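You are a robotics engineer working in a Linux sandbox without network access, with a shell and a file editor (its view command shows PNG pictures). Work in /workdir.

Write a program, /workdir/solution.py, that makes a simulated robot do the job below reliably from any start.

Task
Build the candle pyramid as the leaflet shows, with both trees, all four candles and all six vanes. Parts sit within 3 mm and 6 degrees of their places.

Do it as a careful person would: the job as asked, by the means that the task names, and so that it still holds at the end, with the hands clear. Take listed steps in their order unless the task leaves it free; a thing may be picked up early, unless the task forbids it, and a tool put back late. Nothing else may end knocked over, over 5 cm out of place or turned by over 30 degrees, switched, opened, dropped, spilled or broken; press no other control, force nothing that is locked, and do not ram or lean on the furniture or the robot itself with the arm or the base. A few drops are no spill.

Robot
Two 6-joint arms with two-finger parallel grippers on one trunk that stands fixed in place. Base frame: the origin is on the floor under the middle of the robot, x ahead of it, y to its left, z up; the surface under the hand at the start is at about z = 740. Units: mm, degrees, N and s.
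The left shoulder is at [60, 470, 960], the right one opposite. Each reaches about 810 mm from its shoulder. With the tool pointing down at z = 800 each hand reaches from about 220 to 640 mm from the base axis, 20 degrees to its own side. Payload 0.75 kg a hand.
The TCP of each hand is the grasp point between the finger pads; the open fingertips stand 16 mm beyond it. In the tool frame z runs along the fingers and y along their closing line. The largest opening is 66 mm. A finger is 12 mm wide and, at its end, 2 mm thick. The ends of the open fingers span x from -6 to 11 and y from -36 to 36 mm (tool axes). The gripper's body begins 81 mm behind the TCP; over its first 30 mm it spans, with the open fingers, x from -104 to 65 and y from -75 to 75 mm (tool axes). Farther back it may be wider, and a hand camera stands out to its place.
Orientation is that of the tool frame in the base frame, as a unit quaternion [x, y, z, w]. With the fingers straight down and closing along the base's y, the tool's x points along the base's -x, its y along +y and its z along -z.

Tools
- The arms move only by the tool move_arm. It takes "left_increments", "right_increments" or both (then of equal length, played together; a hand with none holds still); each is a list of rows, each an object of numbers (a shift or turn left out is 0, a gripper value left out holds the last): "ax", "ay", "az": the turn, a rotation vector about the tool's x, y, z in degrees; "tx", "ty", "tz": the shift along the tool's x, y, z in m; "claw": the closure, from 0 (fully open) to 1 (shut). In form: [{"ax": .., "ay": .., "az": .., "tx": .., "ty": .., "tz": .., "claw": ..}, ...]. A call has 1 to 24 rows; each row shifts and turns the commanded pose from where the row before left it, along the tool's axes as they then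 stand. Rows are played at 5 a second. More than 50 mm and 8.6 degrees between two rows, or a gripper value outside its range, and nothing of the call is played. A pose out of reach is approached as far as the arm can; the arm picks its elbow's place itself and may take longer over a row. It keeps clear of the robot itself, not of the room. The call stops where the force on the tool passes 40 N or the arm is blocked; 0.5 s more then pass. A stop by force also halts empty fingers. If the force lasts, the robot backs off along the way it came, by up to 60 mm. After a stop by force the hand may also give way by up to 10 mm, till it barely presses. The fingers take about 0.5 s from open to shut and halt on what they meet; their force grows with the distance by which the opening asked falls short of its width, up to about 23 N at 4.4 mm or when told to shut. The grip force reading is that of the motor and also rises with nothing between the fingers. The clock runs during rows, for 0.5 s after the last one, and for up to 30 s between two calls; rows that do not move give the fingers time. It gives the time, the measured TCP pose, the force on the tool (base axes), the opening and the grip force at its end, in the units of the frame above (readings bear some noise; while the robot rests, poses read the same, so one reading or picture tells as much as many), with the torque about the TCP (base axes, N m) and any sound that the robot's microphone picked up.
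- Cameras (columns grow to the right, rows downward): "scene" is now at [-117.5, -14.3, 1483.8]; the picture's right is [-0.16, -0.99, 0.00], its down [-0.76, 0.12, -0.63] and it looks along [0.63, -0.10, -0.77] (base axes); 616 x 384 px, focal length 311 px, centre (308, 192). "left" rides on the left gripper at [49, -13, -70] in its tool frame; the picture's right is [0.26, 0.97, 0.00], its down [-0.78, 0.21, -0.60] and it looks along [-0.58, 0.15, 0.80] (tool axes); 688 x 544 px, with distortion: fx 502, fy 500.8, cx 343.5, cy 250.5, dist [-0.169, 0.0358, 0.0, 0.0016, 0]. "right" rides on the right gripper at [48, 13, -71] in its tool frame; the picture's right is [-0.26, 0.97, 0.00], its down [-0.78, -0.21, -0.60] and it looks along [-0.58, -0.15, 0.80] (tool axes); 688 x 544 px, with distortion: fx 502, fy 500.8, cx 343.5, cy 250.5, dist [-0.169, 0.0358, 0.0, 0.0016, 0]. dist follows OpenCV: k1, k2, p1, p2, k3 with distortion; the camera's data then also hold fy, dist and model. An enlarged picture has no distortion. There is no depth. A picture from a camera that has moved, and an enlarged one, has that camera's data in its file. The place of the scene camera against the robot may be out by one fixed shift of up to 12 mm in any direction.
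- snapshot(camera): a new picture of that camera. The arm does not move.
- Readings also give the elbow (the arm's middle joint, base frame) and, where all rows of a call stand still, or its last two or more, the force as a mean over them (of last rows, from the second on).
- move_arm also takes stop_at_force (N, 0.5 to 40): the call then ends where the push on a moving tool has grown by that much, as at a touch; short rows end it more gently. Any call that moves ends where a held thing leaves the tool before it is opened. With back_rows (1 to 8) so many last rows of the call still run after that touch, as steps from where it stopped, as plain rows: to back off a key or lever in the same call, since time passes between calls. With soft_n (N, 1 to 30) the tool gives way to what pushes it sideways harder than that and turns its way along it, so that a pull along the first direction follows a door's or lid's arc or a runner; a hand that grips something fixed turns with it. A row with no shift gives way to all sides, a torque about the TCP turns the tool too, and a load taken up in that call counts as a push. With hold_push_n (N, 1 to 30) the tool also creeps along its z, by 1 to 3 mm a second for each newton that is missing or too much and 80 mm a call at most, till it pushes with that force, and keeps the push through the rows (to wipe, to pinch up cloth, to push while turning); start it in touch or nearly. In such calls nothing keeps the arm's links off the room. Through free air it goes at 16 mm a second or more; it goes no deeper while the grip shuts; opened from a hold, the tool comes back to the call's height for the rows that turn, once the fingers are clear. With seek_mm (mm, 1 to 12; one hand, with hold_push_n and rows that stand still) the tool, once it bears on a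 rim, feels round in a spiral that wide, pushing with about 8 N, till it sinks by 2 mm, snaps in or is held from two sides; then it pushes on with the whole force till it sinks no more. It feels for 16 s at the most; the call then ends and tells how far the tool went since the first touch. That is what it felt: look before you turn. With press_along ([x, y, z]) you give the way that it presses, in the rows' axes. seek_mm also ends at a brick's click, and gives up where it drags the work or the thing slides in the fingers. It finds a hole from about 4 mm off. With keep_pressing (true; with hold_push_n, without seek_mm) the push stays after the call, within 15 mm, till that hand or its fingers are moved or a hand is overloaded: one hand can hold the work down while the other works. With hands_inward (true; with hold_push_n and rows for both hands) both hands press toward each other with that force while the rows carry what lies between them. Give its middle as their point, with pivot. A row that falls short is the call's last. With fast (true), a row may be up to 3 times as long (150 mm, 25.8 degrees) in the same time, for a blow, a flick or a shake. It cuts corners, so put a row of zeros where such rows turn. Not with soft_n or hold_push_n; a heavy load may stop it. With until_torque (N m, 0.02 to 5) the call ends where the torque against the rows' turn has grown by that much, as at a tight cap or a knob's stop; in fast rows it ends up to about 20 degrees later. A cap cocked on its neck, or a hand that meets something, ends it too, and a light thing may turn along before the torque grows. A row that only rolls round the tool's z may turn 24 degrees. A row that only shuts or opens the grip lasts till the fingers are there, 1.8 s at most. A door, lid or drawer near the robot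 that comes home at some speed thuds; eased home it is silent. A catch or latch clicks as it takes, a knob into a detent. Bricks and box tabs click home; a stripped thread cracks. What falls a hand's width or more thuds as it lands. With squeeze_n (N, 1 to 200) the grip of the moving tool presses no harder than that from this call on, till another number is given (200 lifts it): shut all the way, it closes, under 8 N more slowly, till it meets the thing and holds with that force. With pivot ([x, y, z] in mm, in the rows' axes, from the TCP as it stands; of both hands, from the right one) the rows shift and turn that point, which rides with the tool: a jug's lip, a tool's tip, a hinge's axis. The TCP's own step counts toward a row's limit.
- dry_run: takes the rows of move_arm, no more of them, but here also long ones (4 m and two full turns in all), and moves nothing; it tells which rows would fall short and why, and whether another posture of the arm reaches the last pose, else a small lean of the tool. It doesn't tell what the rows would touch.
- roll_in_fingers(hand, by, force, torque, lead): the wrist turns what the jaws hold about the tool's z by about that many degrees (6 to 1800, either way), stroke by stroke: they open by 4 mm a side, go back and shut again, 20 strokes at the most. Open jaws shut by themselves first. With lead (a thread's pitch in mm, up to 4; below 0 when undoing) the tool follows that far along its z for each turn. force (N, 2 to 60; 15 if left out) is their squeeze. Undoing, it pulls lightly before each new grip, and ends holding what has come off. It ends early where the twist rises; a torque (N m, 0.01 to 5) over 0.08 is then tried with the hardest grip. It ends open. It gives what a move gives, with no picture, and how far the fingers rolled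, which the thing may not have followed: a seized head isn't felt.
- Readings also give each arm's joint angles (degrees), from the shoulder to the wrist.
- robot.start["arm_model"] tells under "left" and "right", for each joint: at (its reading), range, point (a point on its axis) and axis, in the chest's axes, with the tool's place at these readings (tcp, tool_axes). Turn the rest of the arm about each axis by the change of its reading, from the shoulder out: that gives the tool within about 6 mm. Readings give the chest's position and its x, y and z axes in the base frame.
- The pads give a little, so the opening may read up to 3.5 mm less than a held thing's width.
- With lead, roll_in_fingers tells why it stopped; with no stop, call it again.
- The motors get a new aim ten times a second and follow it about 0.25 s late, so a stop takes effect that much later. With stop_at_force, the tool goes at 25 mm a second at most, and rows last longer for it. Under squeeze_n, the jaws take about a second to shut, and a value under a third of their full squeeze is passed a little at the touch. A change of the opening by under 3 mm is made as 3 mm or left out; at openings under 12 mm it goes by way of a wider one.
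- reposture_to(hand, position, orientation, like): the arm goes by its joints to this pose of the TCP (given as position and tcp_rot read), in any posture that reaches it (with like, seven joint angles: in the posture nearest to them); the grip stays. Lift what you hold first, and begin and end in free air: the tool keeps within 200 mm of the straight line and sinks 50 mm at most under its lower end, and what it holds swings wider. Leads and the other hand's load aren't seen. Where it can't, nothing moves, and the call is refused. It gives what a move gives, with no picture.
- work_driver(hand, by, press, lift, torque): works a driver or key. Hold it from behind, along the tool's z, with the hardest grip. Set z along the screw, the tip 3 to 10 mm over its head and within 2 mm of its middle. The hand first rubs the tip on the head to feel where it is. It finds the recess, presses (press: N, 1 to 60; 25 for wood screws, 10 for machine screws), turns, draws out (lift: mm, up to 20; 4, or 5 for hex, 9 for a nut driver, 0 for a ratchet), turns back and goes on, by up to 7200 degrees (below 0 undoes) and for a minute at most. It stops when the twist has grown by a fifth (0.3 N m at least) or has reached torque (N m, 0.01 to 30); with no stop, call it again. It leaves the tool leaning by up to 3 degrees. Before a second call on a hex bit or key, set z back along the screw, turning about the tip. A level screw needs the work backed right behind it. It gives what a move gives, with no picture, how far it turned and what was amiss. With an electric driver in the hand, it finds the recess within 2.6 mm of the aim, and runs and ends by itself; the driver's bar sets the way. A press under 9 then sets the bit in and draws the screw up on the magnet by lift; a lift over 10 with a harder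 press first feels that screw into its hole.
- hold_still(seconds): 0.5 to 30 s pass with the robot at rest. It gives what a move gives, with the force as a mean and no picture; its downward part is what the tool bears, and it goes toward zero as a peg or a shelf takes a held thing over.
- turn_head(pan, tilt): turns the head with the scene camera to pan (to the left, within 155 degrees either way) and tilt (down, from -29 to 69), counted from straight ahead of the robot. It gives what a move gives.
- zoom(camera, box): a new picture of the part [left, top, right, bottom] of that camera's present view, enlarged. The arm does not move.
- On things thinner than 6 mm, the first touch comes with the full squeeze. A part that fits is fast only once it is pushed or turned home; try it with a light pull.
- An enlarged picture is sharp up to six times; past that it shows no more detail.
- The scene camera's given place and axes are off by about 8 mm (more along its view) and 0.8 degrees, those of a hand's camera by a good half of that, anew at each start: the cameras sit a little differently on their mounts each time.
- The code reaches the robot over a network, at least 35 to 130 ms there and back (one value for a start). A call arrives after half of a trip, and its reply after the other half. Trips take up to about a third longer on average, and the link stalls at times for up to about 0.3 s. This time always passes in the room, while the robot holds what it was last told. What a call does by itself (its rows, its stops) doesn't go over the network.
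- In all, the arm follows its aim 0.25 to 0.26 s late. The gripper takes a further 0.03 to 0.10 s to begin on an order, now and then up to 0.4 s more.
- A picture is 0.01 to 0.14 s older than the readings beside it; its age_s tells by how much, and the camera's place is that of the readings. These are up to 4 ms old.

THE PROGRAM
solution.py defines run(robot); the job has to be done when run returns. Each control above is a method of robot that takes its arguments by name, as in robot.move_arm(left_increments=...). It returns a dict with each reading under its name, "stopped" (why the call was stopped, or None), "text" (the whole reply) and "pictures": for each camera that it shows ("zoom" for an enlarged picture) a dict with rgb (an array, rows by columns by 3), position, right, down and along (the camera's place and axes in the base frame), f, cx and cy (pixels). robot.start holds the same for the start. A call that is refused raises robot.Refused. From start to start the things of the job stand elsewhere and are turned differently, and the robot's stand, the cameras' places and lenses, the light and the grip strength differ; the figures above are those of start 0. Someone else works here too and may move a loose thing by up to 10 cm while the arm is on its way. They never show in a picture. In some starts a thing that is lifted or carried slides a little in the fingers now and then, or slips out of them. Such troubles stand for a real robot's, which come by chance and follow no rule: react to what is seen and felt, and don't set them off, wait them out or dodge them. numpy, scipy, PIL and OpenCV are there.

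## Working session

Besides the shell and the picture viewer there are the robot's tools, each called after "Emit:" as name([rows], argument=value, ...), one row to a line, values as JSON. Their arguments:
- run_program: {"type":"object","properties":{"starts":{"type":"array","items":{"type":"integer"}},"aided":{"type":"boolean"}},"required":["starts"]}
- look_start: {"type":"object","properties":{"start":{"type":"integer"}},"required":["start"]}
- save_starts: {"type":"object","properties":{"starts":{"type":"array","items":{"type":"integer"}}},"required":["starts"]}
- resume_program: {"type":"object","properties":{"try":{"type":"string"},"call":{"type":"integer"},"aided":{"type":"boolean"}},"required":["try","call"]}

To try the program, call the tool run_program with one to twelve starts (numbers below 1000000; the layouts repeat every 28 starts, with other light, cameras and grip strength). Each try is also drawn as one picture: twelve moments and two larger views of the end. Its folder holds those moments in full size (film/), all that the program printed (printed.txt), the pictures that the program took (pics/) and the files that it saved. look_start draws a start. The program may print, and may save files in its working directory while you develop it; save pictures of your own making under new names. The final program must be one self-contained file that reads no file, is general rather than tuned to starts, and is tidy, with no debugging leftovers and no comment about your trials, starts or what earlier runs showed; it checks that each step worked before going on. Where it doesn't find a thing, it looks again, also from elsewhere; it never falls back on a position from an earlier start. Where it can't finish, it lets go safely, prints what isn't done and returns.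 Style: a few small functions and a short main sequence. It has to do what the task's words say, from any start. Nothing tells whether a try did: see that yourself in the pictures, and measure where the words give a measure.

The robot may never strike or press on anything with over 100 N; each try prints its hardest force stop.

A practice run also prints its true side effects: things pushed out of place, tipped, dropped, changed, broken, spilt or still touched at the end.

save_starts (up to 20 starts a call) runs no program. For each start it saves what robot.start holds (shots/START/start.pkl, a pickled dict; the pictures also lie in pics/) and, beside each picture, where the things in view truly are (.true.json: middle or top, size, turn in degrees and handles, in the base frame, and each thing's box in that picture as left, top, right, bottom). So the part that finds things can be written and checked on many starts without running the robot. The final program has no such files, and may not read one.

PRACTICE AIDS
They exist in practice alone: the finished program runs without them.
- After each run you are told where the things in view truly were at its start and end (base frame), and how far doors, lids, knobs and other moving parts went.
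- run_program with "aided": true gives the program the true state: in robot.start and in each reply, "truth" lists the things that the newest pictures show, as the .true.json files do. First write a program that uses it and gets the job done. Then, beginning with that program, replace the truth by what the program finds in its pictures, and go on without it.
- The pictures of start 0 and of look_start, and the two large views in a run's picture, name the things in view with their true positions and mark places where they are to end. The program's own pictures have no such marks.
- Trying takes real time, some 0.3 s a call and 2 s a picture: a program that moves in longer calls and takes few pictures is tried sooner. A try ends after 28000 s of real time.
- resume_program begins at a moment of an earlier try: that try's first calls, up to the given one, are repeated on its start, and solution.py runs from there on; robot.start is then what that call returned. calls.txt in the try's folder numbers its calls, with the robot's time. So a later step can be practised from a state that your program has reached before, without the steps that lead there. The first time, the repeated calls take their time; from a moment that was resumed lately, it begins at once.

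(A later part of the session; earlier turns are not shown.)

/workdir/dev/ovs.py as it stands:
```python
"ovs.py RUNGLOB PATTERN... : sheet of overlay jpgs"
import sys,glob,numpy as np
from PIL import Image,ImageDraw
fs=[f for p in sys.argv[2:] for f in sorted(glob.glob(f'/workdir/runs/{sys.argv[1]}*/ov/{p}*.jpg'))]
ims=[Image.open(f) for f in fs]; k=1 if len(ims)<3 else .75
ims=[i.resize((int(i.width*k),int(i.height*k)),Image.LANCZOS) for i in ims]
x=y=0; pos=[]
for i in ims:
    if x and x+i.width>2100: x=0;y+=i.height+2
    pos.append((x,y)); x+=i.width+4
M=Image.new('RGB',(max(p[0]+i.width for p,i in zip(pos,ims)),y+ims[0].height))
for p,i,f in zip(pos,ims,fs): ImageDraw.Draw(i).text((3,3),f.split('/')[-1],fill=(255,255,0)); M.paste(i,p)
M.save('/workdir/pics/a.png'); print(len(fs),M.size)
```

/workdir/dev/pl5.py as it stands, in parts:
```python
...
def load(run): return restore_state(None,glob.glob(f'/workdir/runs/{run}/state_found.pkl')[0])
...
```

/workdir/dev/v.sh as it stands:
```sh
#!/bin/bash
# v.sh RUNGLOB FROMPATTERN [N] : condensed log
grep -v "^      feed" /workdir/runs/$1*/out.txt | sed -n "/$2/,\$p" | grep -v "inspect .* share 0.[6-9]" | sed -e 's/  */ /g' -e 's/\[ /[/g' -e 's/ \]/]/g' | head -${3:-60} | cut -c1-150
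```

```bash
cd /workdir && dev/v.sh 033_start90 "STATE candle3" 50; dev/v.sh 033_start90 "shaft try 1" 36; ls runs/033_start90/ov/*bad*.jpg
```

```text
STATE candle3 call 476
candle try 1 call 476 cpu 158
 pick candle cost 0.7 right at [0. 0. 56.] lean 15 width 13.8 open 30 skew 0
 standoff share 0.94 moved [-0.5 0.8 1.3 0. -0.2 0.]
 grasp miss [-0.3 -1.4 -7.3 -0.2 -0.2 0.] opening 29.6 width 13.8
Setback: the fingers did not close on the candle as expected
candle try 2 call 498 cpu 161
 identify candle share 1.00 merit 397/91 at [236.6 -438.5 783.8] tilt 0
 pick candle cost 0.7 right at [0. 0. 56.] lean 15 width 13.8 open 30 skew 0
 standoff share 0.94 moved [-0.1 0.1 0.4 0.2 0.1 0.3]
 grasp miss [-1.3 -2.6 -8.7 -0.3 0. 0.3] opening 29.6 width 13.8
Setback: the fingers did not close on the candle as expected
candle try 3 call 533 cpu 168
 identify candle share 1.00 merit 396/87 at [236.5 -438.4 783.6] tilt 0
 pick candle cost 0.7 right at [0. 0. 56.] lean 15 width 13.8 open 30 skew 0
 standoff share 0.96 moved [0.1 -0.1 0.5 0. -0. 0.5]
 grasp miss [-0.9 -0.9 -4. -0.1 -0.5 -0.1] opening 29.6 width 13.8
Setback: the fingers did not close on the candle as expected
candle try 4 call 574 cpu 175
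 identify candle share 0.99 merit 393/95 at [236.5 -438.4 783.7] tilt 0
 pick candle cost 0.7 right at [0. 0. 56.] lean 15 width 13.8 open 30 skew 0
 standoff share 0.93 moved [0.1 -0. 0.3 -0. -0.1 0.3]
 grasp miss [0.7 -0.8 -3.7 0.1 -0.3 -0.] opening 29.6 width 13.8
Setback: the fingers did not close on the candle as expected
candle try 5 call 608 cpu 181
 identify candle share 1.00 merit 398/103 at [236.4 -438.2 783.7] tilt 0
 pick candle cost 0.7 right at [0. 0. 42.] lean 15 width 13.8 open 30 skew 0
 standoff share 0.90 moved [0.1 -0.2 0.3 -0.2 -0.1 0.5]
 grasp miss [-0.7 -6.9 -28.4 0.3 -0. 0.2] opening 29.6 width 13.8
Setback: the fingers did not close on the candle as expected
candle try 6 call 639 cpu 189
 identify candle share 0.99 merit 392/96 at [236.9 -438.8 783.3] tilt 0
 pick candle cost 0.7 right at [0. 0. 42.] lean 15 width 13.8 open 30 skew 0
 standoff share 0.95 moved [-0.1 -0.1 0.4 -0.1 0.1 -0.]
 grasp miss [-0.7 0.7 -2.5 1.6 -0.2 -0.1] opening 12.5 width 13.8
 in hand share 0.83 moved [0.2 0.1 0.2 0.1 -1.8 -0.] opening 12.5
 place cost 0.0 right open 30
 in hand share 0.74 moved [0. -0. -0.1 -0.3 0.9 0.1] opening 12.5
 aim all 0.95 share 0.69 carrier 0.83 in hand [-0.4 -0.1 0.2 -0.3 0.9 0.1] seat [-0.4 0.3 0.3 -0.3 0.1 0.] drift [0.4 -0.3 -0.2 -0. -0. 0.]
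 attempt 0 short 15.5
 in hand share 0.81 moved [-1.2 -0.1 0.1 0.2 7.1 -0.] opening 12.5
 aim all 0.90 share 0.82 carrier 0.89 in hand [-1. -0.1 -0.5 0.2 7.3 -0.] seat [-9.1 -2.4 0.4 -0.4 0.1 -3.4] drift [2.5 -0.6 -0.1 -0. -0.1 -0.]
 attempt 1 short 0.7
 in hand share 0.64 moved [0.4 0.4 1.2 0.7 0.6 -0.4] opening 12.5
 aim all 0.92 share 0.68 carrier 0.81 in hand [0.3 0.4 0.9 0.6 0.6 -0.3] seat [-1.6 0.5 -0.1 0.1 -0.1 0.4] drift [1.1 -0.1 -0.1 -0. -0. -0.]
 before release off seat [0.3 -0.2 -0.1 -0.8 -0.2 0.1] misfit 0.16
 after release share 0.93 off seat [0.1 0.2 1. -0.3 0. -0.]
STATE candle4 call 721
beam try 1 call 731 cpu 206
 identify beam share 0.99 merit 2244/1452 at [360.9 -629.4 750.4] tilt 161
shaft try 1 call 795 cpu 225
 pick shaft cost 0.9 right at [0. 0. 114.] lean 75 width 8.0 open 24 skew 0
 standoff share 0.89 moved [-0.4 -0.5 0.6 0.2 0.2 -0.]
 grasp miss [1.3 -1.6 1.1 -0.3 -0.2 -0.] opening 4.6 width 8.0
 in hand share 0.89 moved [0.1 0.1 -0. 0.5 2. 1.7] opening 4.6
 place cost 0.0 right open 22
 in hand share 0.72 moved [-0.1 0.6 0.2 -0.6 -0.9 -1.2] opening 4.6
 aim all 0.91 share 0.73 carrier 0.83 in hand [-0.1 0.1 -0.2 -0.5 -0.8 -1.2] seat [-0.1 -0. -0. -0. 0. -0.] drift [-0. 0.5 0.4 -0. -0. 0.]
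 attempt 0 short 25.6
 in hand share 0.77 moved [-0.2 -0.1 -0.2 -0.1 -0.6 -0.3] opening 4.6
 aim all 0.90 share 0.80 carrier 0.83 in hand [-0.6 -0.3 0.5 -0.1 -0.6 -0.4] seat [0. 0. 0. 0.1 0. 0.2] drift [0.1 0.2 -0.2 0. -0. -0.]
 attempt 1 short 63.7
 in hand share 0.78 moved [-0.2 -0.1 -0. 0.1 0.2 0.4] opening 4.6
 aim all 0.90 share 0.78 carrier 0.81 in hand [-0.2 -0.1 0. 0.1 0.3 0.3] seat [-0. 0.1 0. -0. 0. -0.] drift [0.2 0.2 -0. 0. 0. -0.]
 attempt 2 short 42.2
 in hand share 0.74 moved [0.4 0.3 -1. -0.2 -0.3 -0.4] opening 4.3
 aim all 0.91 share 0.75 carrier 0.82 in hand [0.1 0.1 -0.3 -0.1 -0.3 -0.3] seat [-0. -0. 0. 0.1 -0.1 0.] drift [0.1 0.2 -0.2 0. -0. 0.]
 attempt 3 short 0.5
 in hand share 0.88 moved [0.1 -0. -0.7 0.1 -0.1 0.3] opening 4.3
 aim all 0.82 share 0.88 carrier 0.82 in hand [0.1 0. -0.6 0.1 -0. 0.3] seat [0.6 0.1 0. -0.1 0.5 -0.] drift [0.2 0.3 -0.1 0. -0. 0.]
 before release off seat [0.8 0.4 0.8 -0.3 -0. 0.2] misfit 0.45
 after release share 0.92 off seat [-0.2 0.8 0.3 0.4 -0.1 0.]
STATE shaft1 call 1062
hub try 1 call 1073 cpu 253
 identify hub share 0.74 merit 1108/0 at [622.6 -537.5 765.8] tilt 0
 pick hub cost 0.0 right at [0. 0. 42.] lean 15 width 17.8 open 34 skew 0
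 standoff share 0.86 moved [0.2 0. -0. 0. -0.3 0.1]
 grasp miss [1.7 0.6 0.2 0.2 -0.2 0.6] opening 16.5 width 17.8
 in hand share 0.82 moved [0.4 -0.1 -0.4 -0.6 -0.1 -0.8] opening 16.5
 place cost 0.0 right open 34
 in hand share 0.68 moved [-0.1 0.1 1.3 0. -0.4 0.5] opening 16.5
 aim all 0.92 share 0.73 carrier 0.98 in hand [-0.2 -0. 0.6 0. 0. 0.6] seat [-0.1 0. 0. -0. 0. 0.] drift [-0.1 0.4 -0.1 -0. -0. -0.]
 attempt 0 short -0.2
 in hand share 0.76 moved [-0. 0. 0.7 0.2 -0.2 -0.5] opening 16.5
 aim all 0.92 share 0.78 carrier 0.94 in hand [-0. 0. -0. -0. 0.1 0.1] seat [-0.2 -0.3 -0. 0.1 -0.1 -0.] drift [-0.2 0.4 -0. 0. 0. -0.]
 before release off seat [-0.2 -0.4 -0.2 0.2 -0.3 -0.1] misfit 0.18
runs/033_start90/ov/0496_badgrasp.jpg
runs/033_start90/ov/0531_badgrasp.jpg
runs/033_start90/ov/0572_badgrasp.jpg
runs/033_start90/ov/0606_badgrasp.jpg
runs/033_start90/ov/0637_badgrasp.jpg
runs/033_start90/ov/1530_badgrasp.jpg
```

```bash
cd /workdir && sed -n '/STATE candle3/,/candle try 3/p' runs/033_start90/out.txt | sed -e 's/  */ /g' | cut -c1-150; sed -n '/candle try 5/,/attempt 0/p' runs/033_start90/out.txt | sed -e 's/  */ /g' | cut -c1-150;  sed -n '/shaft try 1/,/attempt 2/p' runs/033_start90/out.txt | grep feed | sed -e 's/  */ /g' | cut -c1-150 | awk 'NR<14 || NR%3==0'
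```

```text
STATE candle3 call 476
candle try 1 call 476 cpu 158
 pick candle cost 0.7 right at [ 0. 0. 56.] lean 15 width 13.8 open 30 skew 0
 standoff share 0.94 moved [-0.5 0.8 1.3 0. -0.2 0. ]
 feed settle miss [-0. -1.4 -0.6 -0.5 0.2 -0.1]
 feed aim 8.7 miss [ 1.5 -3.2 -11.5 -0.4 0. 0.2] F [-5.1 -2.3 0.2]
 feed aim 6.9 miss [ 0.7 -2.2 -9.7 -0.1 -0.3 0.1] F [-5.2 -1.7 3.3]
 feed aim 5.5 miss [-0.8 -2.8 -9. -0.3 0. 0. ] F [-2.7 -0.3 5.7]
 feed aim 4.4 miss [-0.6 -2.4 -8.7 -0.3 -0.1 -0. ] F [2.2 1.7 3.8]
 feed aim 3.6 miss [-0.3 -2.1 -8.6 -0.3 -0.1 -0. ] F [0.5 1.6 3.9]
 feed aim 2.9 miss [-0.6 -1.6 -7.5 -0.3 -0.1 0.1] F [0. 0.4 5.3]
 feed aim 3.1 miss [-0.5 -1.6 -7.5 -0.3 -0.1 0.1] F [-0.1 -0.6 4.6]
 feed aim 2.6 miss [-0.5 -1.5 -7.4 -0.3 -0.1 0.1] F [-1. -0.2 3.7]
 feed aim 2.1 miss [-0.3 -1.4 -7.4 -0.3 -0.2 0.1] F [-0.5 0.5 4. ]
 feed aim 1.5 miss [-0.3 -1.4 -7.3 -0.2 -0.2 0. ] F [ 0.5 -0.8 4.1]
 grasp miss [-0.3 -1.4 -7.3 -0.2 -0.2 0. ] opening 29.6 width 13.8
Setback: the fingers did not close on the candle as expected
candle try 2 call 498 cpu 161
 identify candle share 1.00 merit 397/91 at [ 236.6 -438.5 783.8] tilt 0
 pick candle cost 0.7 right at [ 0. 0. 56.] lean 15 width 13.8 open 30 skew 0
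 standoff share 0.94 moved [-0.1 0.1 0.4 0.2 0.1 0.3]
 feed settle miss [ 0.5 -1.3 -1.5 -0.3 0.1 -0. ]
 feed settle miss [-1.9 -1. 0. -0.3 0.1 0.3]
 feed settle miss [-1.3 -0.8 -0.7 -0.2 0.2 0.2]
 feed aim 8.3 miss [ 0.7 -3.2 -10.7 -0.2 -0.1 -0. ] F [-0.1 1.9 5.5]
 feed aim 6.2 miss [ 0.8 -3.2 -10.6 -0.2 -0.1 -0. ] F [0. 0.1 5. ]
 feed aim 5.6 miss [ 0.9 -3.1 -10.5 -0.3 -0.1 -0. ] F [0.5 0.7 5.9]
 feed aim 4.9 miss [ 1. -1.3 -9.7 -0.1 -0.3 0.3] F [-3.3 -0.2 3.7]
 feed aim 5.2 miss [-2.2 -3. -9.2 -0.4 0.1 0.1] F [-5. -1.4 4. ]
 feed aim 4.6 miss [-1.7 -2.7 -8.9 -0.4 0.1 0.3] F [1.9 1. 2. ]
 feed aim 3.7 miss [-1.5 -2.7 -8.7 -0.3 0.1 0.3] F [1.5 0.3 2.3]
 feed aim 3.1 miss [-1.3 -2.6 -8.7 -0.3 0. 0.3] F [ 1.3 -0.2 1.7]
 grasp miss [-1.3 -2.6 -8.7 -0.3 0. 0.3] opening 29.6 width 13.8
Setback: the fingers did not close on the candle as expected
candle try 3 call 533 cpu 168
candle try 5 call 608 cpu 181
 identify candle share 1.00 merit 398/103 at [ 236.4 -438.2 783.7] tilt 0
 pick candle cost 0.7 right at [ 0. 0. 42.] lean 15 width 13.8 open 30 skew 0
 standoff share 0.90 moved [ 0.1 -0.2 0.3 -0.2 -0.1 0.5]
 feed settle miss [ 2.7 -2. -6.4 -0.5 -0.4 -0.2]
 feed settle miss [ 3.2 -1.5 -5.3 -0.7 -0.5 -0.1]
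 feed settle miss [ 1.1 -1.7 0.9 -0.2 -0.3 -0.1]
 feed settle miss [ 0.6 0.3 -0.1 0.1 -0.3 -0.2]
 feed aim 17.6 miss [ 1. -5.2 -24.3 0.4 -0.2 0. ] F [ 0. 0.9 -8.9]
 feed aim 19.8 miss [ -1.2 -6.4 -25.9 0.3 -0.1 0.2] F [ 0. -0.2 -8.2]
 feed aim 21.1 miss [ -0. -7.4 -26.9 0.3 -0.2 0.1] F [ 1. -0.9 -8.6]
 feed aim 21.9 miss [ -0.7 -6.9 -28.4 0.3 -0. 0.2] F [ 1.3 1.3 -8.9]
 grasp miss [ -0.7 -6.9 -28.4 0.3 -0. 0.2] opening 29.6 width 13.8
Setback: the fingers did not close on the candle as expected
candle try 6 call 639 cpu 189
 identify candle share 0.99 merit 392/96 at [ 236.9 -438.8 783.3] tilt 0
 pick candle cost 0.7 right at [ 0. 0. 42.] lean 15 width 13.8 open 30 skew 0
 standoff share 0.95 moved [-0.1 -0.1 0.4 -0.1 0.1 -0. ]
 feed settle miss [ 6.4 5.7 -2.4 1.7 -0.3 0.3]
 feed settle miss [-0.4 3.3 0.9 0.7 -0.1 0.4]
 feed settle miss [-1.3 1. 0.5 0.2 0.1 0. ]
 feed settle miss [-0.6 -0.6 -1.2 0.1 0. 0. ]
 feed aim 8.1 miss [ -0.4 5.1 -10. 0.9 0.1 -0.2] F [ 0.8 -0.4 5.5]
 feed aim 5.9 miss [-1. 3.5 -8.6 0.8 0.2 -0.2] F [-0.1 -0.3 5.5]
 feed aim 4.7 miss [ 0.6 2.7 -7.4 1.3 0.1 -0.3] F [ 2.9 -0.2 2.2]
 feed aim 3.3 miss [-0.1 2.7 -5.6 1.3 -0.1 -0.2] F [-5.6 0.2 4.2]
 feed aim 1.6 miss [-0.7 1.4 -4.5 1.2 -0.1 -0. ] F [-3.1 -0.7 5.4]
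 feed aim 0.2 miss [ 0.8 0.3 -3.8 1.6 -0.3 -0.3] F [ 0.7 -0.3 5. ]
 feed aim -0.0 miss [ 0.3 1.5 -2.8 1.5 -0.2 -0.1] F [-0.2 0.8 0.6]
 feed aim -0.0 miss [-0.9 1.7 -2.4 1.6 -0.1 -0.1] F [-5.9 0.8 2.7]
 feed aim -0.0 miss [-0.6 1. -2.4 1.6 -0.2 -0.2] F [ 4.2 -1.2 -4.1]
 feed aim -0.0 miss [-0.6 0.7 -2.4 1.6 -0.2 -0.1] F [-4.5 0.7 -1.4]
 grasp miss [-0.7 0.7 -2.5 1.6 -0.2 -0.1] opening 12.5 width 13.8
 in hand share 0.83 moved [ 0.2 0.1 0.2 0.1 -1.8 -0. ] opening 12.5
 place cost 0.0 right open 30
 in hand share 0.74 moved [ 0. -0. -0.1 -0.3 0.9 0.1] opening 12.5
 aim all 0.95 share 0.69 carrier 0.83 in hand [-0.4 -0.1 0.2 -0.3 0.9 0.1] seat [-0.4 0.3 0.3 -0.3 0.1 0. ] drift [ 0.4 -0.3 -0.2 -0. -0. 0. ]
 feed settle miss [ 3.2 -10.7 1.1 -0.4 -0.4 -1.3]
 feed settle miss [ 0.6 1.3 1.3 0.2 -0.1 0.5]
 feed settle miss [-1.9 -0.4 -3.3 0. 0. -0. ]
 feed settle miss [ 0.7 0.5 1.7 -0. 0.1 -0.2]
 feed aim 12.9 miss [ -0.8 -0.2 -15.7 -0.1 0.2 -0.2] F [-12.5 -5.7 1.8]
 feed aim 10.7 miss [ -1.1 -0.2 -15.4 -0.1 0.4 -0. ] F [7.5 3.1 7.6]
 feed aim 9.9 miss [ -1.1 -0.2 -15.3 -0.1 0.5 0. ] F [10.8 3.8 6.6]
 feed aim 9.3 miss [ -1.1 -0.2 -15.3 -0.2 0.6 0.1] F [10.6 4.8 8.3]
 feed aim 8.8 miss [ -0.9 -0.1 -15.4 -0.2 0.7 0.1] F [9.6 3.1 8.3]
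 feed aim 8.9 miss [ -0.7 -0.1 -15.4 -0.2 0.9 0.2] F [13.6 5.7 7.2]
 feed aim 8.9 miss [ -0.4 0.1 -15.4 -0.2 0.8 0.2] F [10.2 4.3 8.1]
 feed aim 8.9 miss [ -0.2 0.1 -15.4 -0.2 0.8 0.2] F [10.2 4.2 6.8]
 feed aim 8.9 miss [ 0.1 0.4 -15.5 -0.3 1. 0.1] F [12.9 5.7 7. ]
 attempt 0 short 15.5
 feed settle miss [ 2.2 0.4 2.1 -0.5 -0.2 -0. ]
 feed settle miss [-0.9 -0.1 -0.2 0.2 0.1 0.2]
 feed aim 5.6 miss [ 0.6 -6.4 0. -0.2 -0.5 -0.2] F [ 5.5 1.4 -1.1]
 feed aim 3.1 miss [ 1.1 -4.3 -0.1 -0.3 -0.5 0. ] F [-1.9 0.4 -0.7]
 feed aim 0.6 miss [ 0.4 -2.3 0.5 -0.4 -0.4 -0.1] F [3.3 1. 0.3]
 feed aim -0.0 miss [ 1.4 -1.6 1.2 -0.4 -0.5 -0.1] F [ 3.8 2.4 -2.6]
 feed settle miss [-11. -11.5 -24.5 1.1 -0.9 -0.2]
 feed settle miss [ 6.5 1.2 0.2 0.2 -0.3 -0.3]
 feed settle miss [-0.2 0.2 -1.1 -0. 0.4 -0.1]
 feed aim 86.1 miss [ -0.7 0.2 -88.6 -0. 0.4 -0.1] F [-5.9 -2.6 2.2]
 feed aim 83.6 miss [ 0.3 0.7 -83.9 0.1 0.3 0.1] F [-4.7 -2.2 2.3]
 feed aim 81.1 miss [ 0.3 0.1 -84.2 -0. 0.1 0.2] F [-5.1 -1.3 2.1]
 feed aim 79.2 miss [ 0.1 -0.1 -83.3 -0.1 0.2 0.1] F [-7.4 -2.8 2.7]
 feed aim 77.1 miss [ 1.6 0.9 -78.9 -0.1 0.3 -0.1] F [0.7 0.8 3.5]
 feed aim 70.1 miss [ 0.5 0.6 -72.9 0.1 -0.1 -0.1] F [-9.6 -4.4 3.3]
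 feed aim 66.1 miss [ 1. 0.4 -68.3 0.2 0.1 -0.1] F [2.5 1.3 2. ]
 feed aim 63.0 miss [ -0.5 -0.3 -66.9 -0.2 0.3 0. ] F [-5.5 -1.6 3.8]
 feed aim 60.3 miss [ 0.9 0.6 -65.3 -0.2 0.1 0.1] F [-8.6 -2.9 2.9]
 feed aim 58.7 miss [ -0.5 -0.5 -65.3 -0.2 0.1 0.1] F [-9.5 -5. 4.6]
 feed aim 54.0 miss [ 1.8 0.4 -56.8 0.1 0.1 -0.1] F [-10. -3.3 2.1]
 feed aim 49.3 miss [ -0.2 0.2 -53.9 0.2 0. -0.1] F [-7.8 -3.4 3.6]
 feed aim 46.5 miss [ 0.2 0.1 -49.9 -0.1 0.4 0.1] F [2.5 1.7 1. ]
 feed aim 44.0 miss [ 0.3 0. -49.3 -0.2 0.4 -0. ] F [-0.3 -0.4 3.9]
 feed aim 42.4 miss [ 1. -0.1 -45.6 -0. 0.1 -0.1] F [-10.8 -2.6 2.6]
 feed aim 39.0 miss [ 0.4 -0.1 -42. -0. 0. -0.1] F [-9.5 -3.2 2.6]
 feed aim 35.7 miss [ 0.3 0.6 -39.4 0.2 0.2 -0. ] F [-0.2 1.1 2.7]
 feed aim 33.7 miss [ 0.1 -0.2 -39. -0.1 0.5 -0.2] F [1.1 0.8 3.2]
 feed aim 31.6 miss [ 0.8 0.5 -34.8 -0. 0.3 -0.1] F [-9.5 -4.3 3.1]
 feed aim 28.8 miss [ -0.1 -0.1 -33.1 0. 0.1 -0.1] F [-6.1 -2.2 4. ]
 feed aim 27.0 miss [ -0.2 -0.2 -31.8 -0. 0.2 -0.2] F [-8. -2.2 3. ]
 feed aim 25.6 miss [ -0. 0.5 -29.6 0.1 0.4 -0.1] F [3.4 0.3 0.9]
 feed aim 23.4 miss [ 0.5 0.7 -27.4 0.2 0.2 -0.1] F [-8.3 -1.7 2.3]
 feed aim 21.8 miss [ -0.2 -0.2 -25.6 0.2 0.1 -0.1] F [-10. -2.5 3.1]
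 feed settle miss [-0.3 0.7 -0.5 0.3 -0. -0. ]
 feed aim 83.9 miss [ -0.2 0. -87.1 0.1 -0. 0.1] F [-10. -5.2 1.3]
 feed aim 79.4 miss [ -0.5 -0.1 -82.4 -0. 0.1 -0.1] F [-9.7 -3.4 2.1]
 feed aim 72.8 miss [ 0.1 0.2 -75.5 0. -0. -0. ] F [-10.4 -2.9 2.1]
 feed aim 65.7 miss [ 2. 1.1 -69. 0.2 -0.2 0.1] F [-10.5 -4. 2.4]
 feed aim 62.1 miss [ -0.1 -0.2 -66.9 -0. -0. 0.1] F [-7.8 -3.6 2.6]
 feed aim 61.5 miss [ -0.1 0. -65.8 -0.1 0.3 -0.1] F [-1.8 0.5 1.5]
 feed aim 59.4 miss [ 1. 0.5 -63.8 0. -0.2 0. ] F [-11.3 -1.7 2.8]
 feed aim 58.0 miss [ -0.1 -0.1 -63.9 -0. -0.2 -0. ] F [-9.2 -1.5 4.5]
 feed aim 57.0 miss [ -1.2 0.4 -63.8 -0.2 0.1 -0.1] F [-10.7 -2.5 3.9]
 feed settle miss [ 0.2 -1.2 -2.8 -0.1 -0.3 -0.1]
 feed aim 83.0 miss [ 1.4 0.6 -84.6 0.2 0.2 0. ] F [-8.7 -3.7 1.5]
 feed aim 78.4 miss [ 0.5 -0.1 -82.6 -0. 0.4 -0.2] F [-5.5 -1.4 2.4]
 feed aim 76.1 miss [ 0.4 0.1 -79.8 -0. 0.3 -0.2] F [-8.9 -1.6 2. ]
 feed aim 72.9 miss [ -0.6 -0.3 -77.7 -0.2 0.6 -0.3] F [-1.3 -0.7 4. ]
 feed aim 70.1 miss [ 0.4 1.7 -73.7 0.2 0.2 -0.1] F [-7.8 -3. 1.8]
 feed aim 66.6 miss [ -0.4 -0.6 -70.7 -0.3 0.5 -0.4] F [-3. -1.6 2.8]
 feed aim 64.5 miss [ 4. 1.8 -64.9 0.2 0.1 -0.4] F [4.8 1.3 0.2]
 feed aim 60.1 miss [ 2. 0.3 -63.4 -0.1 0.2 -0.2] F [-10.2 -2.5 1.2]
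 feed aim 57.0 miss [ 0.4 -0.2 -60.6 -0.1 0. -0.1] F [-9.7 -2.1 2. ]
 feed aim 54.3 miss [ -0.9 0.3 -58.8 -0.2 0.5 -0.3] F [-7. -2.3 3.4]
 feed aim 52.5 miss [ -1.5 1. -56.1 0.1 0.5 -0.1] F [4.5 1. 1. ]
 feed aim 50.3 miss [ 1.8 0.7 -52.8 0.1 0.2 -0.2] F [-3.8 -0.3 1.2]
 feed aim 47.5 miss [ -0.3 0.1 -52. 0.1 0.2 -0.2] F [-9.8 -3.5 2.4]
 feed aim 45.9 miss [ -0.6 -0.2 -51.8 -0.1 0.4 -0.2] F [0.3 0.3 2.9]
 feed aim 44.6 miss [ 0.5 0.2 -49.5 -0. 0.5 -0.3] F [-4.9 -1.3 3.2]
 feed aim 42.7 miss [ 0.4 0.3 -47.6 0.1 0.3 -0.2] F [-8.5 -4. 3.3]
 feed aim 42.0 miss [ 0.1 0.1 -47.4 0.1 0.3 -0.2] F [-8.4 -3.3 2. ]
 feed aim 42.0 miss [ -0.4 0.1 -46.6 0.1 0.3 -0.2] F [-10.2 -3.1 2.7]
 feed aim 40.4 miss [ -0.5 -1.1 -45.8 -0.2 0.8 -0.5] F [2.2 2.2 1.6]
 feed aim 40.0 miss [ 1.6 1.4 -43.1 0.1 0.1 -0.2] F [6. 2.1 0.1]
 feed aim 37.2 miss [ -2. -0.3 -42.8 -0.2 0.7 -0.2] F [ 0.3 -1.1 3.5]
```

```bash
cd /workdir && cat > dev/lg.py <<'EOF'
import pickle,sys,glob,re
L=pickle.load(open(glob.glob(f'/workdir/runs/{sys.argv[1]}*/log.pkl')[0],'rb'))
for k in range(int(sys.argv[2]),int(sys.argv[3])):
    r=L[k]
    if r['call'] in('snapshot','zoom'): continue
    side='right' if 'right_increments' in r['args'] else 'left'
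    rows=r['args'].get(side+'_increments',[])
    print(k,r['time'],side,len(rows),r[side+'_position'],r[side+'_joint angles'],r[side+'_contact_force'],'|',r['text'].split('time:')[0][:200].replace('\n',' '))
EOF
python dev/lg.py 033_start90 476 497; python dev/lg.py 033_start90 618 638; cat src/e_kin.py
```

```text
477 860.9 left 24 [284.4, 538.9, 1101.7] [-18.5, -24.1, 0.0, 105.9, 1.6, 96.5, -21.4] [6.8, 2.3, 5.4] | 
479 863.9 right 11 [238.4, -426.1, 853.4] [26.7, -12.5, 0.0, 149.1, -15.4, 50.4, 129.6] [7.1, 5.0, -1.9] | 
480 864.8 right 1 [238.3, -426.2, 853.4] [26.7, -12.5, 0.0, 149.1, -15.4, 50.4, 129.6] [6.0, 3.8, -1.6] | 
482 866.2 right 1 [238.2, -426.6, 854.2] [26.6, -12.9, 0.0, 149.2, -15.4, 50.4, 129.6] [6.2, 4.6, -1.6] | 
483 868.0 right 6 [237.3, -431.5, 826.3] [25.3, -7.8, 0.0, 152.3, -17.9, 41.7, 131.9] [-0.8, -0.1, 2.7] | 
484 869.5 right 6 [235.9, -435.7, 815.9] [24.3, -5.5, 0.0, 153.3, -19.2, 38.6, 132.7] [0.4, 1.5, 6.1] | 
485 870.7 right 3 [235.9, -435.5, 816.0] [24.4, -5.5, 0.0, 153.2, -19.2, 38.7, 133.0] [-5.1, -2.3, 0.2] | 
486 872.0 right 3 [236.7, -436.5, 814.1] [24.2, -4.8, 0.0, 153.0, -19.6, 38.5, 133.1] [-5.2, -1.7, 3.3] | 
487 873.2 right 3 [238.2, -435.8, 813.5] [24.1, -4.6, 0.0, 153.0, -19.8, 38.0, 133.2] [-2.7, -0.3, 5.7] | 
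488 874.4 right 3 [238.0, -436.3, 813.2] [24.0, -4.5, 0.0, 153.0, -19.8, 38.0, 133.1] [2.2, 1.7, 3.8] | 
489 875.7 right 3 [237.7, -436.7, 813.3] [24.0, -4.5, 0.0, 153.1, -19.8, 37.9, 133.1] [0.5, 1.6, 3.9] | 
490 876.9 right 3 [238.0, -437.2, 812.0] [23.8, -4.2, 0.0, 153.1, -20.0, 37.6, 133.2] [0.0, 0.4, 5.3] | 
491 878.2 right 3 [237.8, -437.2, 812.0] [23.8, -4.2, 0.0, 153.1, -20.0, 37.6, 133.2] [-0.1, -0.6, 4.6] | 
492 879.4 right 3 [237.8, -437.2, 811.9] [23.8, -4.2, 0.0, 153.1, -20.0, 37.6, 133.1] [-1.0, -0.2, 3.7] | 
493 880.7 right 3 [237.7, -437.3, 811.8] [23.8, -4.2, 0.0, 153.1, -20.0, 37.6, 133.1] [-0.5, 0.5, 4.0] | 
494 881.9 right 3 [237.6, -437.3, 811.8] [23.8, -4.2, 0.0, 153.1, -20.0, 37.6, 133.1] [0.5, -0.8, 4.1] | 
620 1038.5 right 12 [246.1, -492.1, 927.2] [-13.6, 5.1, 0.0, 122.5, 6.4, 96.2, -41.4] [1.7, -1.1, 2.2] | 
621 1039.6 right 1 [246.0, -491.7, 927.0] [-13.6, 5.1, 0.0, 122.6, 6.5, 96.2, -41.5] [-1.9, -0.6, 2.6] | 
623 1048.6 right 24 [239.7, -427.0, 843.9] [26.1, -10.9, 0.0, 150.1, -16.0, 47.1, 128.1] [6.6, 2.9, -1.9] | 
624 1049.4 right 1 [239.7, -427.1, 843.9] [26.1, -10.9, 0.0, 150.1, -16.0, 47.1, 128.1] [5.5, 2.5, -2.2] | 
626 1051.0 right 1 [239.6, -427.0, 843.8] [26.1, -10.9, 0.0, 150.1, -16.1, 47.1, 128.3] [1.6, -1.2, -1.0] | 
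627 1052.7 right 7 [234.6, -431.0, 818.0] [25.6, -5.9, 0.0, 153.0, -18.4, 39.4, 131.9] [-0.1, 1.2, 5.7] | 
628 1053.5 right 3 [234.1, -431.5, 816.9] [25.2, -5.8, 0.0, 153.1, -18.2, 39.0, 131.5] [-0.3, 1.2, 5.4] | 
629 1054.7 right 3 [236.0, -431.2, 810.5] [25.6, -3.8, 0.0, 153.1, -19.8, 37.4, 133.4] [-4.4, -2.6, 4.5] | 
630 1056.0 right 3 [236.5, -433.1, 811.6] [25.3, -3.9, 0.0, 153.0, -20.1, 37.8, 133.3] [-0.8, -0.2, -5.6] | 
631 1057.0 right 5 [239.4, -432.1, 809.8] [25.0, -3.6, 0.0, 153.1, -20.4, 36.5, 133.9] [0.3, 1.0, 5.1] | 
632 1058.3 right 3 [236.3, -433.2, 814.5] [25.5, -4.6, 0.0, 152.9, -20.0, 38.8, 133.5] [0.0, 0.9, -8.9] | 
633 1059.5 right 3 [238.5, -432.2, 816.1] [25.5, -4.7, 0.0, 152.4, -19.7, 39.2, 133.3] [0.0, -0.2, -8.2] | 
634 1060.8 right 3 [237.3, -431.1, 817.0] [25.9, -5.0, 0.0, 152.4, -19.4, 39.6, 133.3] [1.0, -0.9, -8.6] | 
635 1062.0 right 3 [238.0, -431.6, 818.4] [25.7, -5.4, 0.0, 152.4, -19.4, 39.9, 133.1] [1.3, 1.3, -8.9] | 


# ---------------------------------------------------------------- arm geometry

SIDES = {"left": -1, "right": 1}
UPPER_ARM, CRANK, FOREARM, HAND = np.hypot(60, 300), np.degrees(np.arctan2(60, 300)), 300.0, 200.0
LOWEST_JOINTS = np.array([-170.0, -100, 17, -170, 9, -170])
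HIGHEST_JOINTS = np.array([170.0, 67, 165, 170, 122, 170])


class Linkage:
    """The links and joints of an arm, from its shoulder out."""

    def __init__(self, side):
        self.side, self.shoulder = side, shift(60, -470 * SIDES[side], 960)

    def links(self, q):
        """The pose after each joint, and last that of the tool."""
        s, q = SIDES[self.side], np.moveaxis(q, -1, 0)
        steps = [self.shoulder @ turn("z", s * q[0]), turn("y", q[1]), shift(60, 0, 300) @ turn("y", q[2]),
                 shift(z=FOREARM) @ turn("z", s * q[3]), turn("y", q[4]), turn("z", s * q[5]), shift(z=HAND)]
        return list(itertools.accumulate(steps, np.matmul))

    def tool(self, q):
        return self.links(q)[-1]

    def jacobian(self, q, point):
        """The nudge of a frame at a point of the hand for one degree of each joint."""
        poses = self.links(q)[:6]
        axes = np.array([p[:3, 1] if k in (1, 2, 4) else SIDES[self.side] * p[:3, 2] for k, p in enumerate(poses)])
        return np.c_[np.radians(np.cross(axes, [point - p[:3, 3] for p in poses])), axes].T

    def joints_for(self, poses):
        """Joint angles for tool poses, with the elbow up and the wrist bent forward; not a number if too far."""
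        s, poses = SIDES[self.side], inverse(self.shoulder) @ poses
        x, y, z = np.moveaxis(poses[..., :3, 3] - HAND * poses[..., :3, 2], -1, 0)
        waist, out = np.arctan2(y, x), np.hypot(x, y)
        with np.errstate(invalid="ignore"):
            elbow = np.arccos((out ** 2 + z ** 2 - UPPER_ARM ** 2 - FOREARM ** 2) / (2 * UPPER_ARM * FOREARM))
        lean = np.arctan2(out, z) - np.arctan2(FOREARM * np.sin(elbow), UPPER_ARM + FOREARM * np.cos(elbow))
        cw, sw, cf, sf = np.cos(waist), np.sin(waist), np.cos(lean + elbow), np.sin(lean + elbow)
        forearm = np.array([[cw * cf, sw * cf, -sf], [-sw, cw, 0 * cw], [cw * sf, sw * sf, cf]])
        wrist = np.moveaxis(forearm, (0, 1), (-2, -1)) @ poses[..., :3, :3]
        q = [s * waist, lean, elbow, s * np.arctan2(wrist[..., 1, 2], wrist[..., 0, 2]),
             np.arccos(np.clip(wrist[..., 2, 2], -1, 1)), s * np.arctan2(wrist[..., 2, 1], -wrist[..., 2, 0])]
        return np.degrees(np.stack(q, -1)) + [0, -CRANK, CRANK, 0, 0, 0]

    def read(self, reply):
        """The joint angles of a reply, refined by the tool's pose, which is read more finely."""
        q, pose = np.delete(reply[self.side + "_joint angles"], 2), shift(*reply[self.side + "_position"])
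        pose[:3, :3] = Rotation.from_quat(reply[self.side + "_tcp_rot"]).as_matrix()
        trust = np.array([0.3, 0.3, 0.3, 0.8, 0.8, 0.8])
        slopes = np.vstack([trust[:, None] * self.jacobian(q, pose[:3, 3]), np.eye(6)])
        return q + np.linalg.lstsq(slopes, np.r_[trust * offset(pose, self.tool(q)), np.zeros(6)], rcond=None)[0]
```

```bash
cd /workdir && python - <<'EOF'
import pickle,glob,numpy as np
s=pickle.load(open('shots/0/start.pkl','rb'))
for k,v in s['arm_model']['right'].items(): print(k,v if k!='joints' else [(j['at'],j['range']) for j in v])
L=pickle.load(open('runs/033_start90/log.pkl','rb'))
print(L[490]['text'][:900])
for f in sorted(glob.glob('runs/03[23]_*/log.pkl')):
    L=pickle.load(open(f,'rb'))
    for side in('left','right'):
        q=np.array([r[side+'_joint angles'] for r in L if side+'_joint angles' in r])
        print(f[5:17],side,q.min(0),q.max(0))
EOF
```

```text
at [18.53, -7.1, 0.0, 106.63, -0.1, 81.28, 18.36]
range [[-175.0, 175.0], [-104.0, 70.0], [0.0, 0.0], [2.0, 178.0], [-175.0, 175.0], [-105.0, 126.0], [-175.0, 175.0]]
point [[60.0, -470.0, -48.0], [60.0, -470.0, 0.0], [60.0, -470.0, 0.0], [80.9, -463.0, 305.1], [267.9, -400.3, 271.9], [361.4, -369.0, 255.4], [360.0, -369.6, 150.6]]
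axis [[0.0, 0.0, 1.0], [-0.3178, 0.9482, 0.0], [0.0, 0.0, 0.0], [-0.3178, 0.9482, 0.0], [0.9351, 0.3134, -0.1656], [-0.3181, 0.9481, -0.0018], [-0.0129, -0.0062, -0.9999]]
slides [False, False, False, False, False, False, False]
tcp [358.9, -370.2, 55.6]
tool_axes [[-0.9999, -0.0023, 0.0121], [-0.0024, 1.0, -0.0062], [-0.0121, -0.0062, -0.9999]]
time: 876.9
left_position: [283.6, 538.8, 1101.1]
left_tcp_rot: [0.026, 0.999, -0.008, 0.018]
left_contact_force: [3.1, 1.5, -0.2]
left_mean force: [2.13, 1.4, 0.62]
left_torque: [-0.03, -0.13, -0.04]
left_opening: 66.1
left_gripper_force: 0.1
left_joint angles: [-18.5, -24.2, 0.0, 106.0, 1.6, 96.6, -21.3]
left_elbow: [-5.0, 448.0, 1258.2]
right_position: [238.0, -437.2, 812.0]
right_tcp_rot: [0.72, 0.685, -0.074, 0.085]
right_contact_force: [0.0, 0.4, 5.3]
right_mean force: [-0.25, 0.71, 4.79]
right_torque: [-0.08, 0.13, -0.08]
right_opening: 29.6
right_gripper_force: 0.1
right_joint angles: [23.8, -4.2, 0.0, 153.1, -20.0, 37.6, 133.2]
right_elbow: [94.0, -455.1, 1263.8]
right joints allow a turn about the tool's z of: [40.0, -250.0]
chest position: [-0.1, 0.1, 960.0]
chest axes: [[1.0, 0.0, 0.0], [0.0, 1.0, 0.0], [0.0, 0.0, 1.0]]
head pan, tilt: [0.1, 50.0]
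032_start58/ left [ -41.4  -31.5    0.    24.6 -122.4   22.1 -137.7] [ 75.6  57.6   0.  152.5 116.2 109.7 142.4]
032_start58/ right [ -33.8  -25.2    0.    31.7 -119.6   24.9 -142.5] [ 79.7  62.5   0.  147.  108.2 105.9 159.4]
032_start59/ left [ -29.6  -25.9    0.    36.8 -100.8   15.  -128.5] [ 81.4  64.4   0.  150.2 145.1 106.5 143.7]
032_start59/ right [ -35.9  -25.1    0.    34.7 -111.8   23.7 -139.5] [ 83.5  62.3   0.  149.5  96.2 103.2 140.1]
032_start60/ left [ -42.3  -24.4    0.    14.7 -119.2   20.6 -137.7] [ 80.6  58.8   0.  144.  111.9 107.7 120.1]
032_start60/ right [ -19.   -25.9    0.    33.2  -85.    19.1 -142.6] [ 79.8  58.6   0.  152.1 125.9 104.9 137.9]
032_start61/ left [ -19.5  -24.6    0.    24.3 -118.8   23.4 -152.2] [ 71.3  56.4   0.  147.2 104.4 106.2 133.7]
032_start61/ right [ -45.3  -25.2    0.    22.9  -94.9   25.4 -139.6] [ 84.2  63.    0.  149.9 127.6 105.3 129.8]
033_start89/ left [ -21.8  -48.8    0.    22.3 -132.3   23.3 -141.3] [ 77.   64.6   0.  140.1 118.7 106.5 127.9]
033_start89/ right [ -26.   -25.1    0.    25.4 -121.7   21.7 -134.8] [ 76.1  62.9   0.  145.4 133.  101.5 151.9]
033_start90/ left [ -21.4  -24.8    0.    25.4 -124.    29.9 -154.4] [ 86.   57.5   0.  150.5 115.8 104.3 141. ]
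033_start90/ right [ -73.9  -45.9    0.    13.3  -96.4   20.2 -135.3] [139.   61.    0.  153.3 110.7 125.5 136.9]
033_start91/ left [ -47.8  -24.8    0.    35.7 -130.7   21.  -135.5] [ 88.8  60.9   0.  153.5 119.6 100.  127.7]
033_start91/ right [ -24.4  -25.4    0.    34.4 -107.5   16.2 -141.6] [ 78.2  65.2   0.  151.1 118.1 106.1 140.6]
033_start92/ left [ -37.   -24.8    0.    29.2 -134.8   13.4 -161.3] [ 76.3  60.7   0.  147.4 118.3 101.7 142.2]
033_start92/ right [ -30.7  -25.1    0.    24.2 -116.2   14.1 -147.6] [ 85.8  64.6   0.  152.5 117.8 106.8 143.2]
033_start93/ left [ -66.9  -25.4    0.    20.2 -103.6   22.8 -153.8] [ 77.6  62.3   0.  145.4 165.5 103.  160. ]
033_start93/ right [ -25.8  -25.2    0.    12.6 -136.4   21.1 -131.1] [ 89.7  62.1   0.  145.6 112.3 100.1 174.1]
```

```bash
cd /workdir && dev/v.sh 033_start90 "STATE hub1" 200 | grep -v "identify\|in hand share 0.[6-9]" | cut -c1-140 | head -90
```

```text
STATE hub1 call 1122
vane try 1 call 1133 cpu 270
 pick vane cost 0.1 right at [16. -0. 14.] lean 31 width 11.8 open 28 skew 0
 standoff share 0.00 moved [-0. 0. 0. -0.1 -0. 0.]
Setback: the vane is no longer where it was
vane try 2 call 1162 cpu 308
 pick vane cost 0.3 right at [22. 0. 15.] lean 27 width 11.8 open 28 skew 0
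 standoff share 0.89 moved [0.1 0. 0. 0.5 -0.1 0.]
 grasp miss [-1.6 0.2 -0.8 0.2 0.2 0.4] opening 10.7 width 11.8
 place cost 0.3 right open 28
 aim all 0.86 share 0.89 carrier 0.73 in hand [-0.2 0.1 0.2 0.4 0.3 -0.] seat [-0.3 0.8 -0.5 -0.4 -0.2 2.2] drift [-0. 0.2 -0.5 0. 0. -0.]
 attempt 0 short -1.2
 aim all 0.85 share 0.91 carrier 0.75 in hand [0.4 -0. -0.1 -0.3 0.3 -0.] seat [-0.5 -1.5 0. -0. 0.4 -2.8] drift [-0.2 0.1 -0.2 0. -0. -0.]
 before release off seat [-1.1 -0.2 -0.7 0.2 -0.3 2.7] misfit 0.50
 after release share 0.92 off seat [-0.5 0.2 -0.1 -1. 2.7 2.8]
STATE vane1 call 1226
vane try 1 call 1226 cpu 341
 pick vane cost 3.6 left at [87. -11. 1.] lean 46 width 2.7 open 19 skew 0
 standoff share 1.00 moved [-0.1 0. 0.1 0.4 -0.1 -0.]
 grasp miss [-0.5 -1. -0.9 0.1 -0. -0.1] opening 1.7 width 2.7
 pass cost 3.5 direct 18.5 (array([16., -0., 14.]), array([480., 160., 870.]))
 meeting share 0.89 drift [-0. 0.1 -0.1 0. 0. 0.]
 grasp miss [0.8 1. 2.1 -0.5 -0. 0.2] opening 11.0 width 11.8
 place cost 0.1 right open 28
 spin hub share 0.22 by -16
 spin hub share 0.22 by -16
 aim all 0.51 share 0.93 carrier 0.13 in hand [-1.1 -0.2 -0.2 -1. 4.1 0.2] seat [2. 0.1 0.3 -0.1 0.3 -15.] drift [0.2 0.4 -0. 0. -0. -0.]
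 attempt 0 short 3.4
 spin hub share 0.09 by 2
 spin hub share 0.09 by 2
 aim all 0.55 share 0.88 carrier 0.06 in hand [2.2 0. -1.2 0. -9.5 -0.2] seat [0.3 0.2 -0.1 -0.2 0. 3.1] drift [-0.3 0.3 0.3 -0. -0. -0.]
 attempt 1 short 15.8
 spin hub share 0.49 by -10
 spin hub share 0.81 by 49
 aim all 0.81 share 0.92 carrier 0.83 in hand [1.3 0. -0.6 0.1 -4.6 0.1] seat [-5.8 -11.9 0. 0.1 0.4 50.7] drift [-0.1 0.3 -0.2 0.1 0. 0.]
 attempt 2 short -4.1
 aim all 0.81 share 0.85 carrier 0.74 in hand [1.2 0.1 -0.8 0.4 -3.8 0.3] seat [-4.4 -0.7 -1.3 0.7 -3.7 1.2] drift [-0.2 0.5 -0.2 -0. 0. -0.
 before release off seat [0.7 -0. -0.4 -1. 0.2 -1.3] misfit 0.30
 after release share 0.87 off seat [-0.6 -0.6 1.1 -0.2 -2.1 2.2]
STATE vane2 call 1394
vane try 1 call 1394 cpu 405
 pick vane cost 3.1 left at [16. -0. 22.] lean 32 width 11.8 open 28 skew 0
 standoff share 0.96 moved [-0.1 0.1 0.1 0.1 0. -0.]
 grasp miss [0.9 0.6 1. 0.1 0.3 0.1] opening 11.0 width 11.8
 place cost 1.2 left open 28
 aim all 0.85 share 0.88 carrier 0.85 in hand [0.5 -0.2 -0.5 -0.3 0. -0.] seat [-0.3 -0.8 0.1 -0. 0.1 0.2] drift [-0.2 0. -0.3 -0. -0. 0.]
 attempt 0 short -0.7
 aim all 0.81 share 0.89 carrier 0.84 in hand [-0. 0.1 -0.1 -0.2 0. -0.3] seat [1. 0.7 -0.4 -0.5 -0. -2.2] drift [-0.2 -0.1 -0.5 0. -0. 0.]
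 before release off seat [-0.5 -0.9 -0.4 0.2 -0.3 2.4] misfit 0.44
 after release share 1.00 off seat [-0.9 -0.6 0.6 -2.1 -0.3 3.9]
STATE vane3 call 1440
vane try 1 call 1440 cpu 425
 pick vane cost 3.7 left at [73. -11. 1.] lean 53 width 2.7 open 19 skew 0
 standoff share 0.87 moved [-0.1 0.2 -0.2 0.1 0.3 0.2]
 grasp miss [-0.8 0.7 0. -0.1 0.1 0.1] opening 1.7 width 2.7
 pass cost 3.5 direct inf (array([16., -0., 14.]), array([360., 160., 870.]))
 meeting share 0.94 drift [-0.9 -0.2 0.1 -0. 0. 0.]
 grasp miss [-0.3 -0.6 -1.7 0.1 0.4 -0.2] opening 10.7 width 11.8
 place cost 0.1 right open 28
 aim all 0.85 share 0.93 carrier 0.94 in hand [-0.1 -0. -1.4 0.9 -0.5 0.5] seat [-0.3 -0.7 0.1 -0.1 0.5 -0.6] drift [0.2 0. -0.2 0. -0. 0.]
 attempt 0 short -1.6
 aim all 0.84 share 0.88 carrier 0.88 in hand [0.5 -0.1 -0.2 -1.5 -2.3 -1.] seat [-2.4 -1.6 -0.5 1.5 -0. -4.6] drift [0.1 -0.2 -0. -0. -0. 0
 before release off seat [0.9 0.3 0.2 -0. 2.5 5.2] misfit 0.58
 after release share 0.87 off seat [0.6 0. 0.4 1.8 2.6 4.1]
STATE vane4 call 1509
vane try 1 call 1509 cpu 455
 pick vane cost 7.7 right at [8. -14. 7.] lean 25 width 13.2 open 29 skew 0
 standoff share 0.67 moved [0. -0. -0. -0. 0. 0.]
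 grasp miss [1. -0.3 -3.6 -0. 0. 0.2] opening 28.7 width 13.2
Setback: the fingers did not close on the vane as expected
vane try 2 call 1532 cpu 459
 pick vane cost 8.1 right at [14. -16. 7.] lean 25 width 13.2 open 29 skew 0
 standoff share 0.97 moved [-0. -0. -0. -0.2 0. 0.]
 grasp miss [0.4 0.1 0.6 0.1 -0.2 -0.1] opening 12.8 width 13.2
 pass cost 6.7 direct inf (array([82., -0., 7.]), array([360., 160., 870.]))
 meeting share 0.69 drift [0.9 -0.5 0.7 -0. -0. 0.1]
 grasp miss [-0.1 -0.5 0.2 -0.1 0.2 -0.2] opening 1.7 width 2.7
 pass cost 3.7 direct inf (array([16., -0., 15.]), array([300., 160., 1010.]))
 in hand share 0.01 moved [10.4 -0. -5.3 -0. -8.4 0.] opening 2.0
Setback: the vane is not in the hand as it should be
vane try 3 call 1596 cpu 488
Setback: the right arm cannot reach there
vane try 4 call 1597 cpu 488
Setback: the right arm cannot reach there
vane try 5 call 1598 cpu 488
 pass cost 3.9 direct inf (array([22., 0., 16.]), array([300., 160., 870.]))
 meeting share 0.71 drift [0.1 -0.2 -0. -0. 0. -0.]
Setback: the right arm cannot reach there
vane try 6 call 1639 cpu 496
Setback: the right arm was stopped: stopped in row 15 (right hand): the force on the tool passed its limit at 41 N (the readings are from af
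```

```bash
cd /workdir && ls runs/033_start90/ov/*.jpg | awk -F/ '{print $4}' | awk -F_ '$1>1220 && $1<1720' | tr '\n' ' '; python dev/ovs.py 033_start90 1226_seat 12[6-9]*aim 13[0-5]*aim
```

```text
1226_seated_vane.jpg 1232_standoff_vane.jpg 1243_grip_vane.jpg 1250_grip_vane.jpg 1250_meeting_vane.jpg 1264_grip_vane.jpg 1272_aim_vane.jpg 1272_grip_vane.jpg 1302_aim_vane.jpg 1302_grip_vane.jpg 1373_aim_vane.jpg 1373_grip_vane.jpg 1388_aim_vane.jpg 1388_grip_vane.jpg 1394_seated_vane.jpg 1399_standoff_vane.jpg 1410_grip_vane.jpg 1416_aim_vane.jpg 1416_grip_vane.jpg 1434_aim_vane.jpg 1434_grip_vane.jpg 1440_seated_vane.jpg 1444_standoff_vane.jpg 1456_grip_vane.jpg 1463_grip_vane.jpg 1463_meeting_vane.jpg 1478_grip_vane.jpg 1487_aim_vane.jpg 1487_grip_vane.jpg 1503_aim_vane.jpg 1503_grip_vane.jpg 1509_seated_vane.jpg 1514_standoff_vane.jpg 1530_badgrasp.jpg 1543_stock.jpg 1548_locate_vane.jpg 1553_standoff_vane.jpg 1567_grip_vane.jpg 1574_grip_vane.jpg 1574_meeting_vane.jpg 1587_grip_vane.jpg 1596_grip_vane.jpg 1606_grip_vane.jpg 1616_stock.jpg 1625_grip_vane.jpg 1625_meeting_vane.jpg 1646_grip_vane.jpg 1655_stock.jpg 1663_grip_vane.jpg 1663_meeting_vane.jpg 1679_grip_vane.jpg 1689_aim_vane.jpg 1689_grip_vane.jpg 1708_grip_vane.jpg 3 (1464, 1084)
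```

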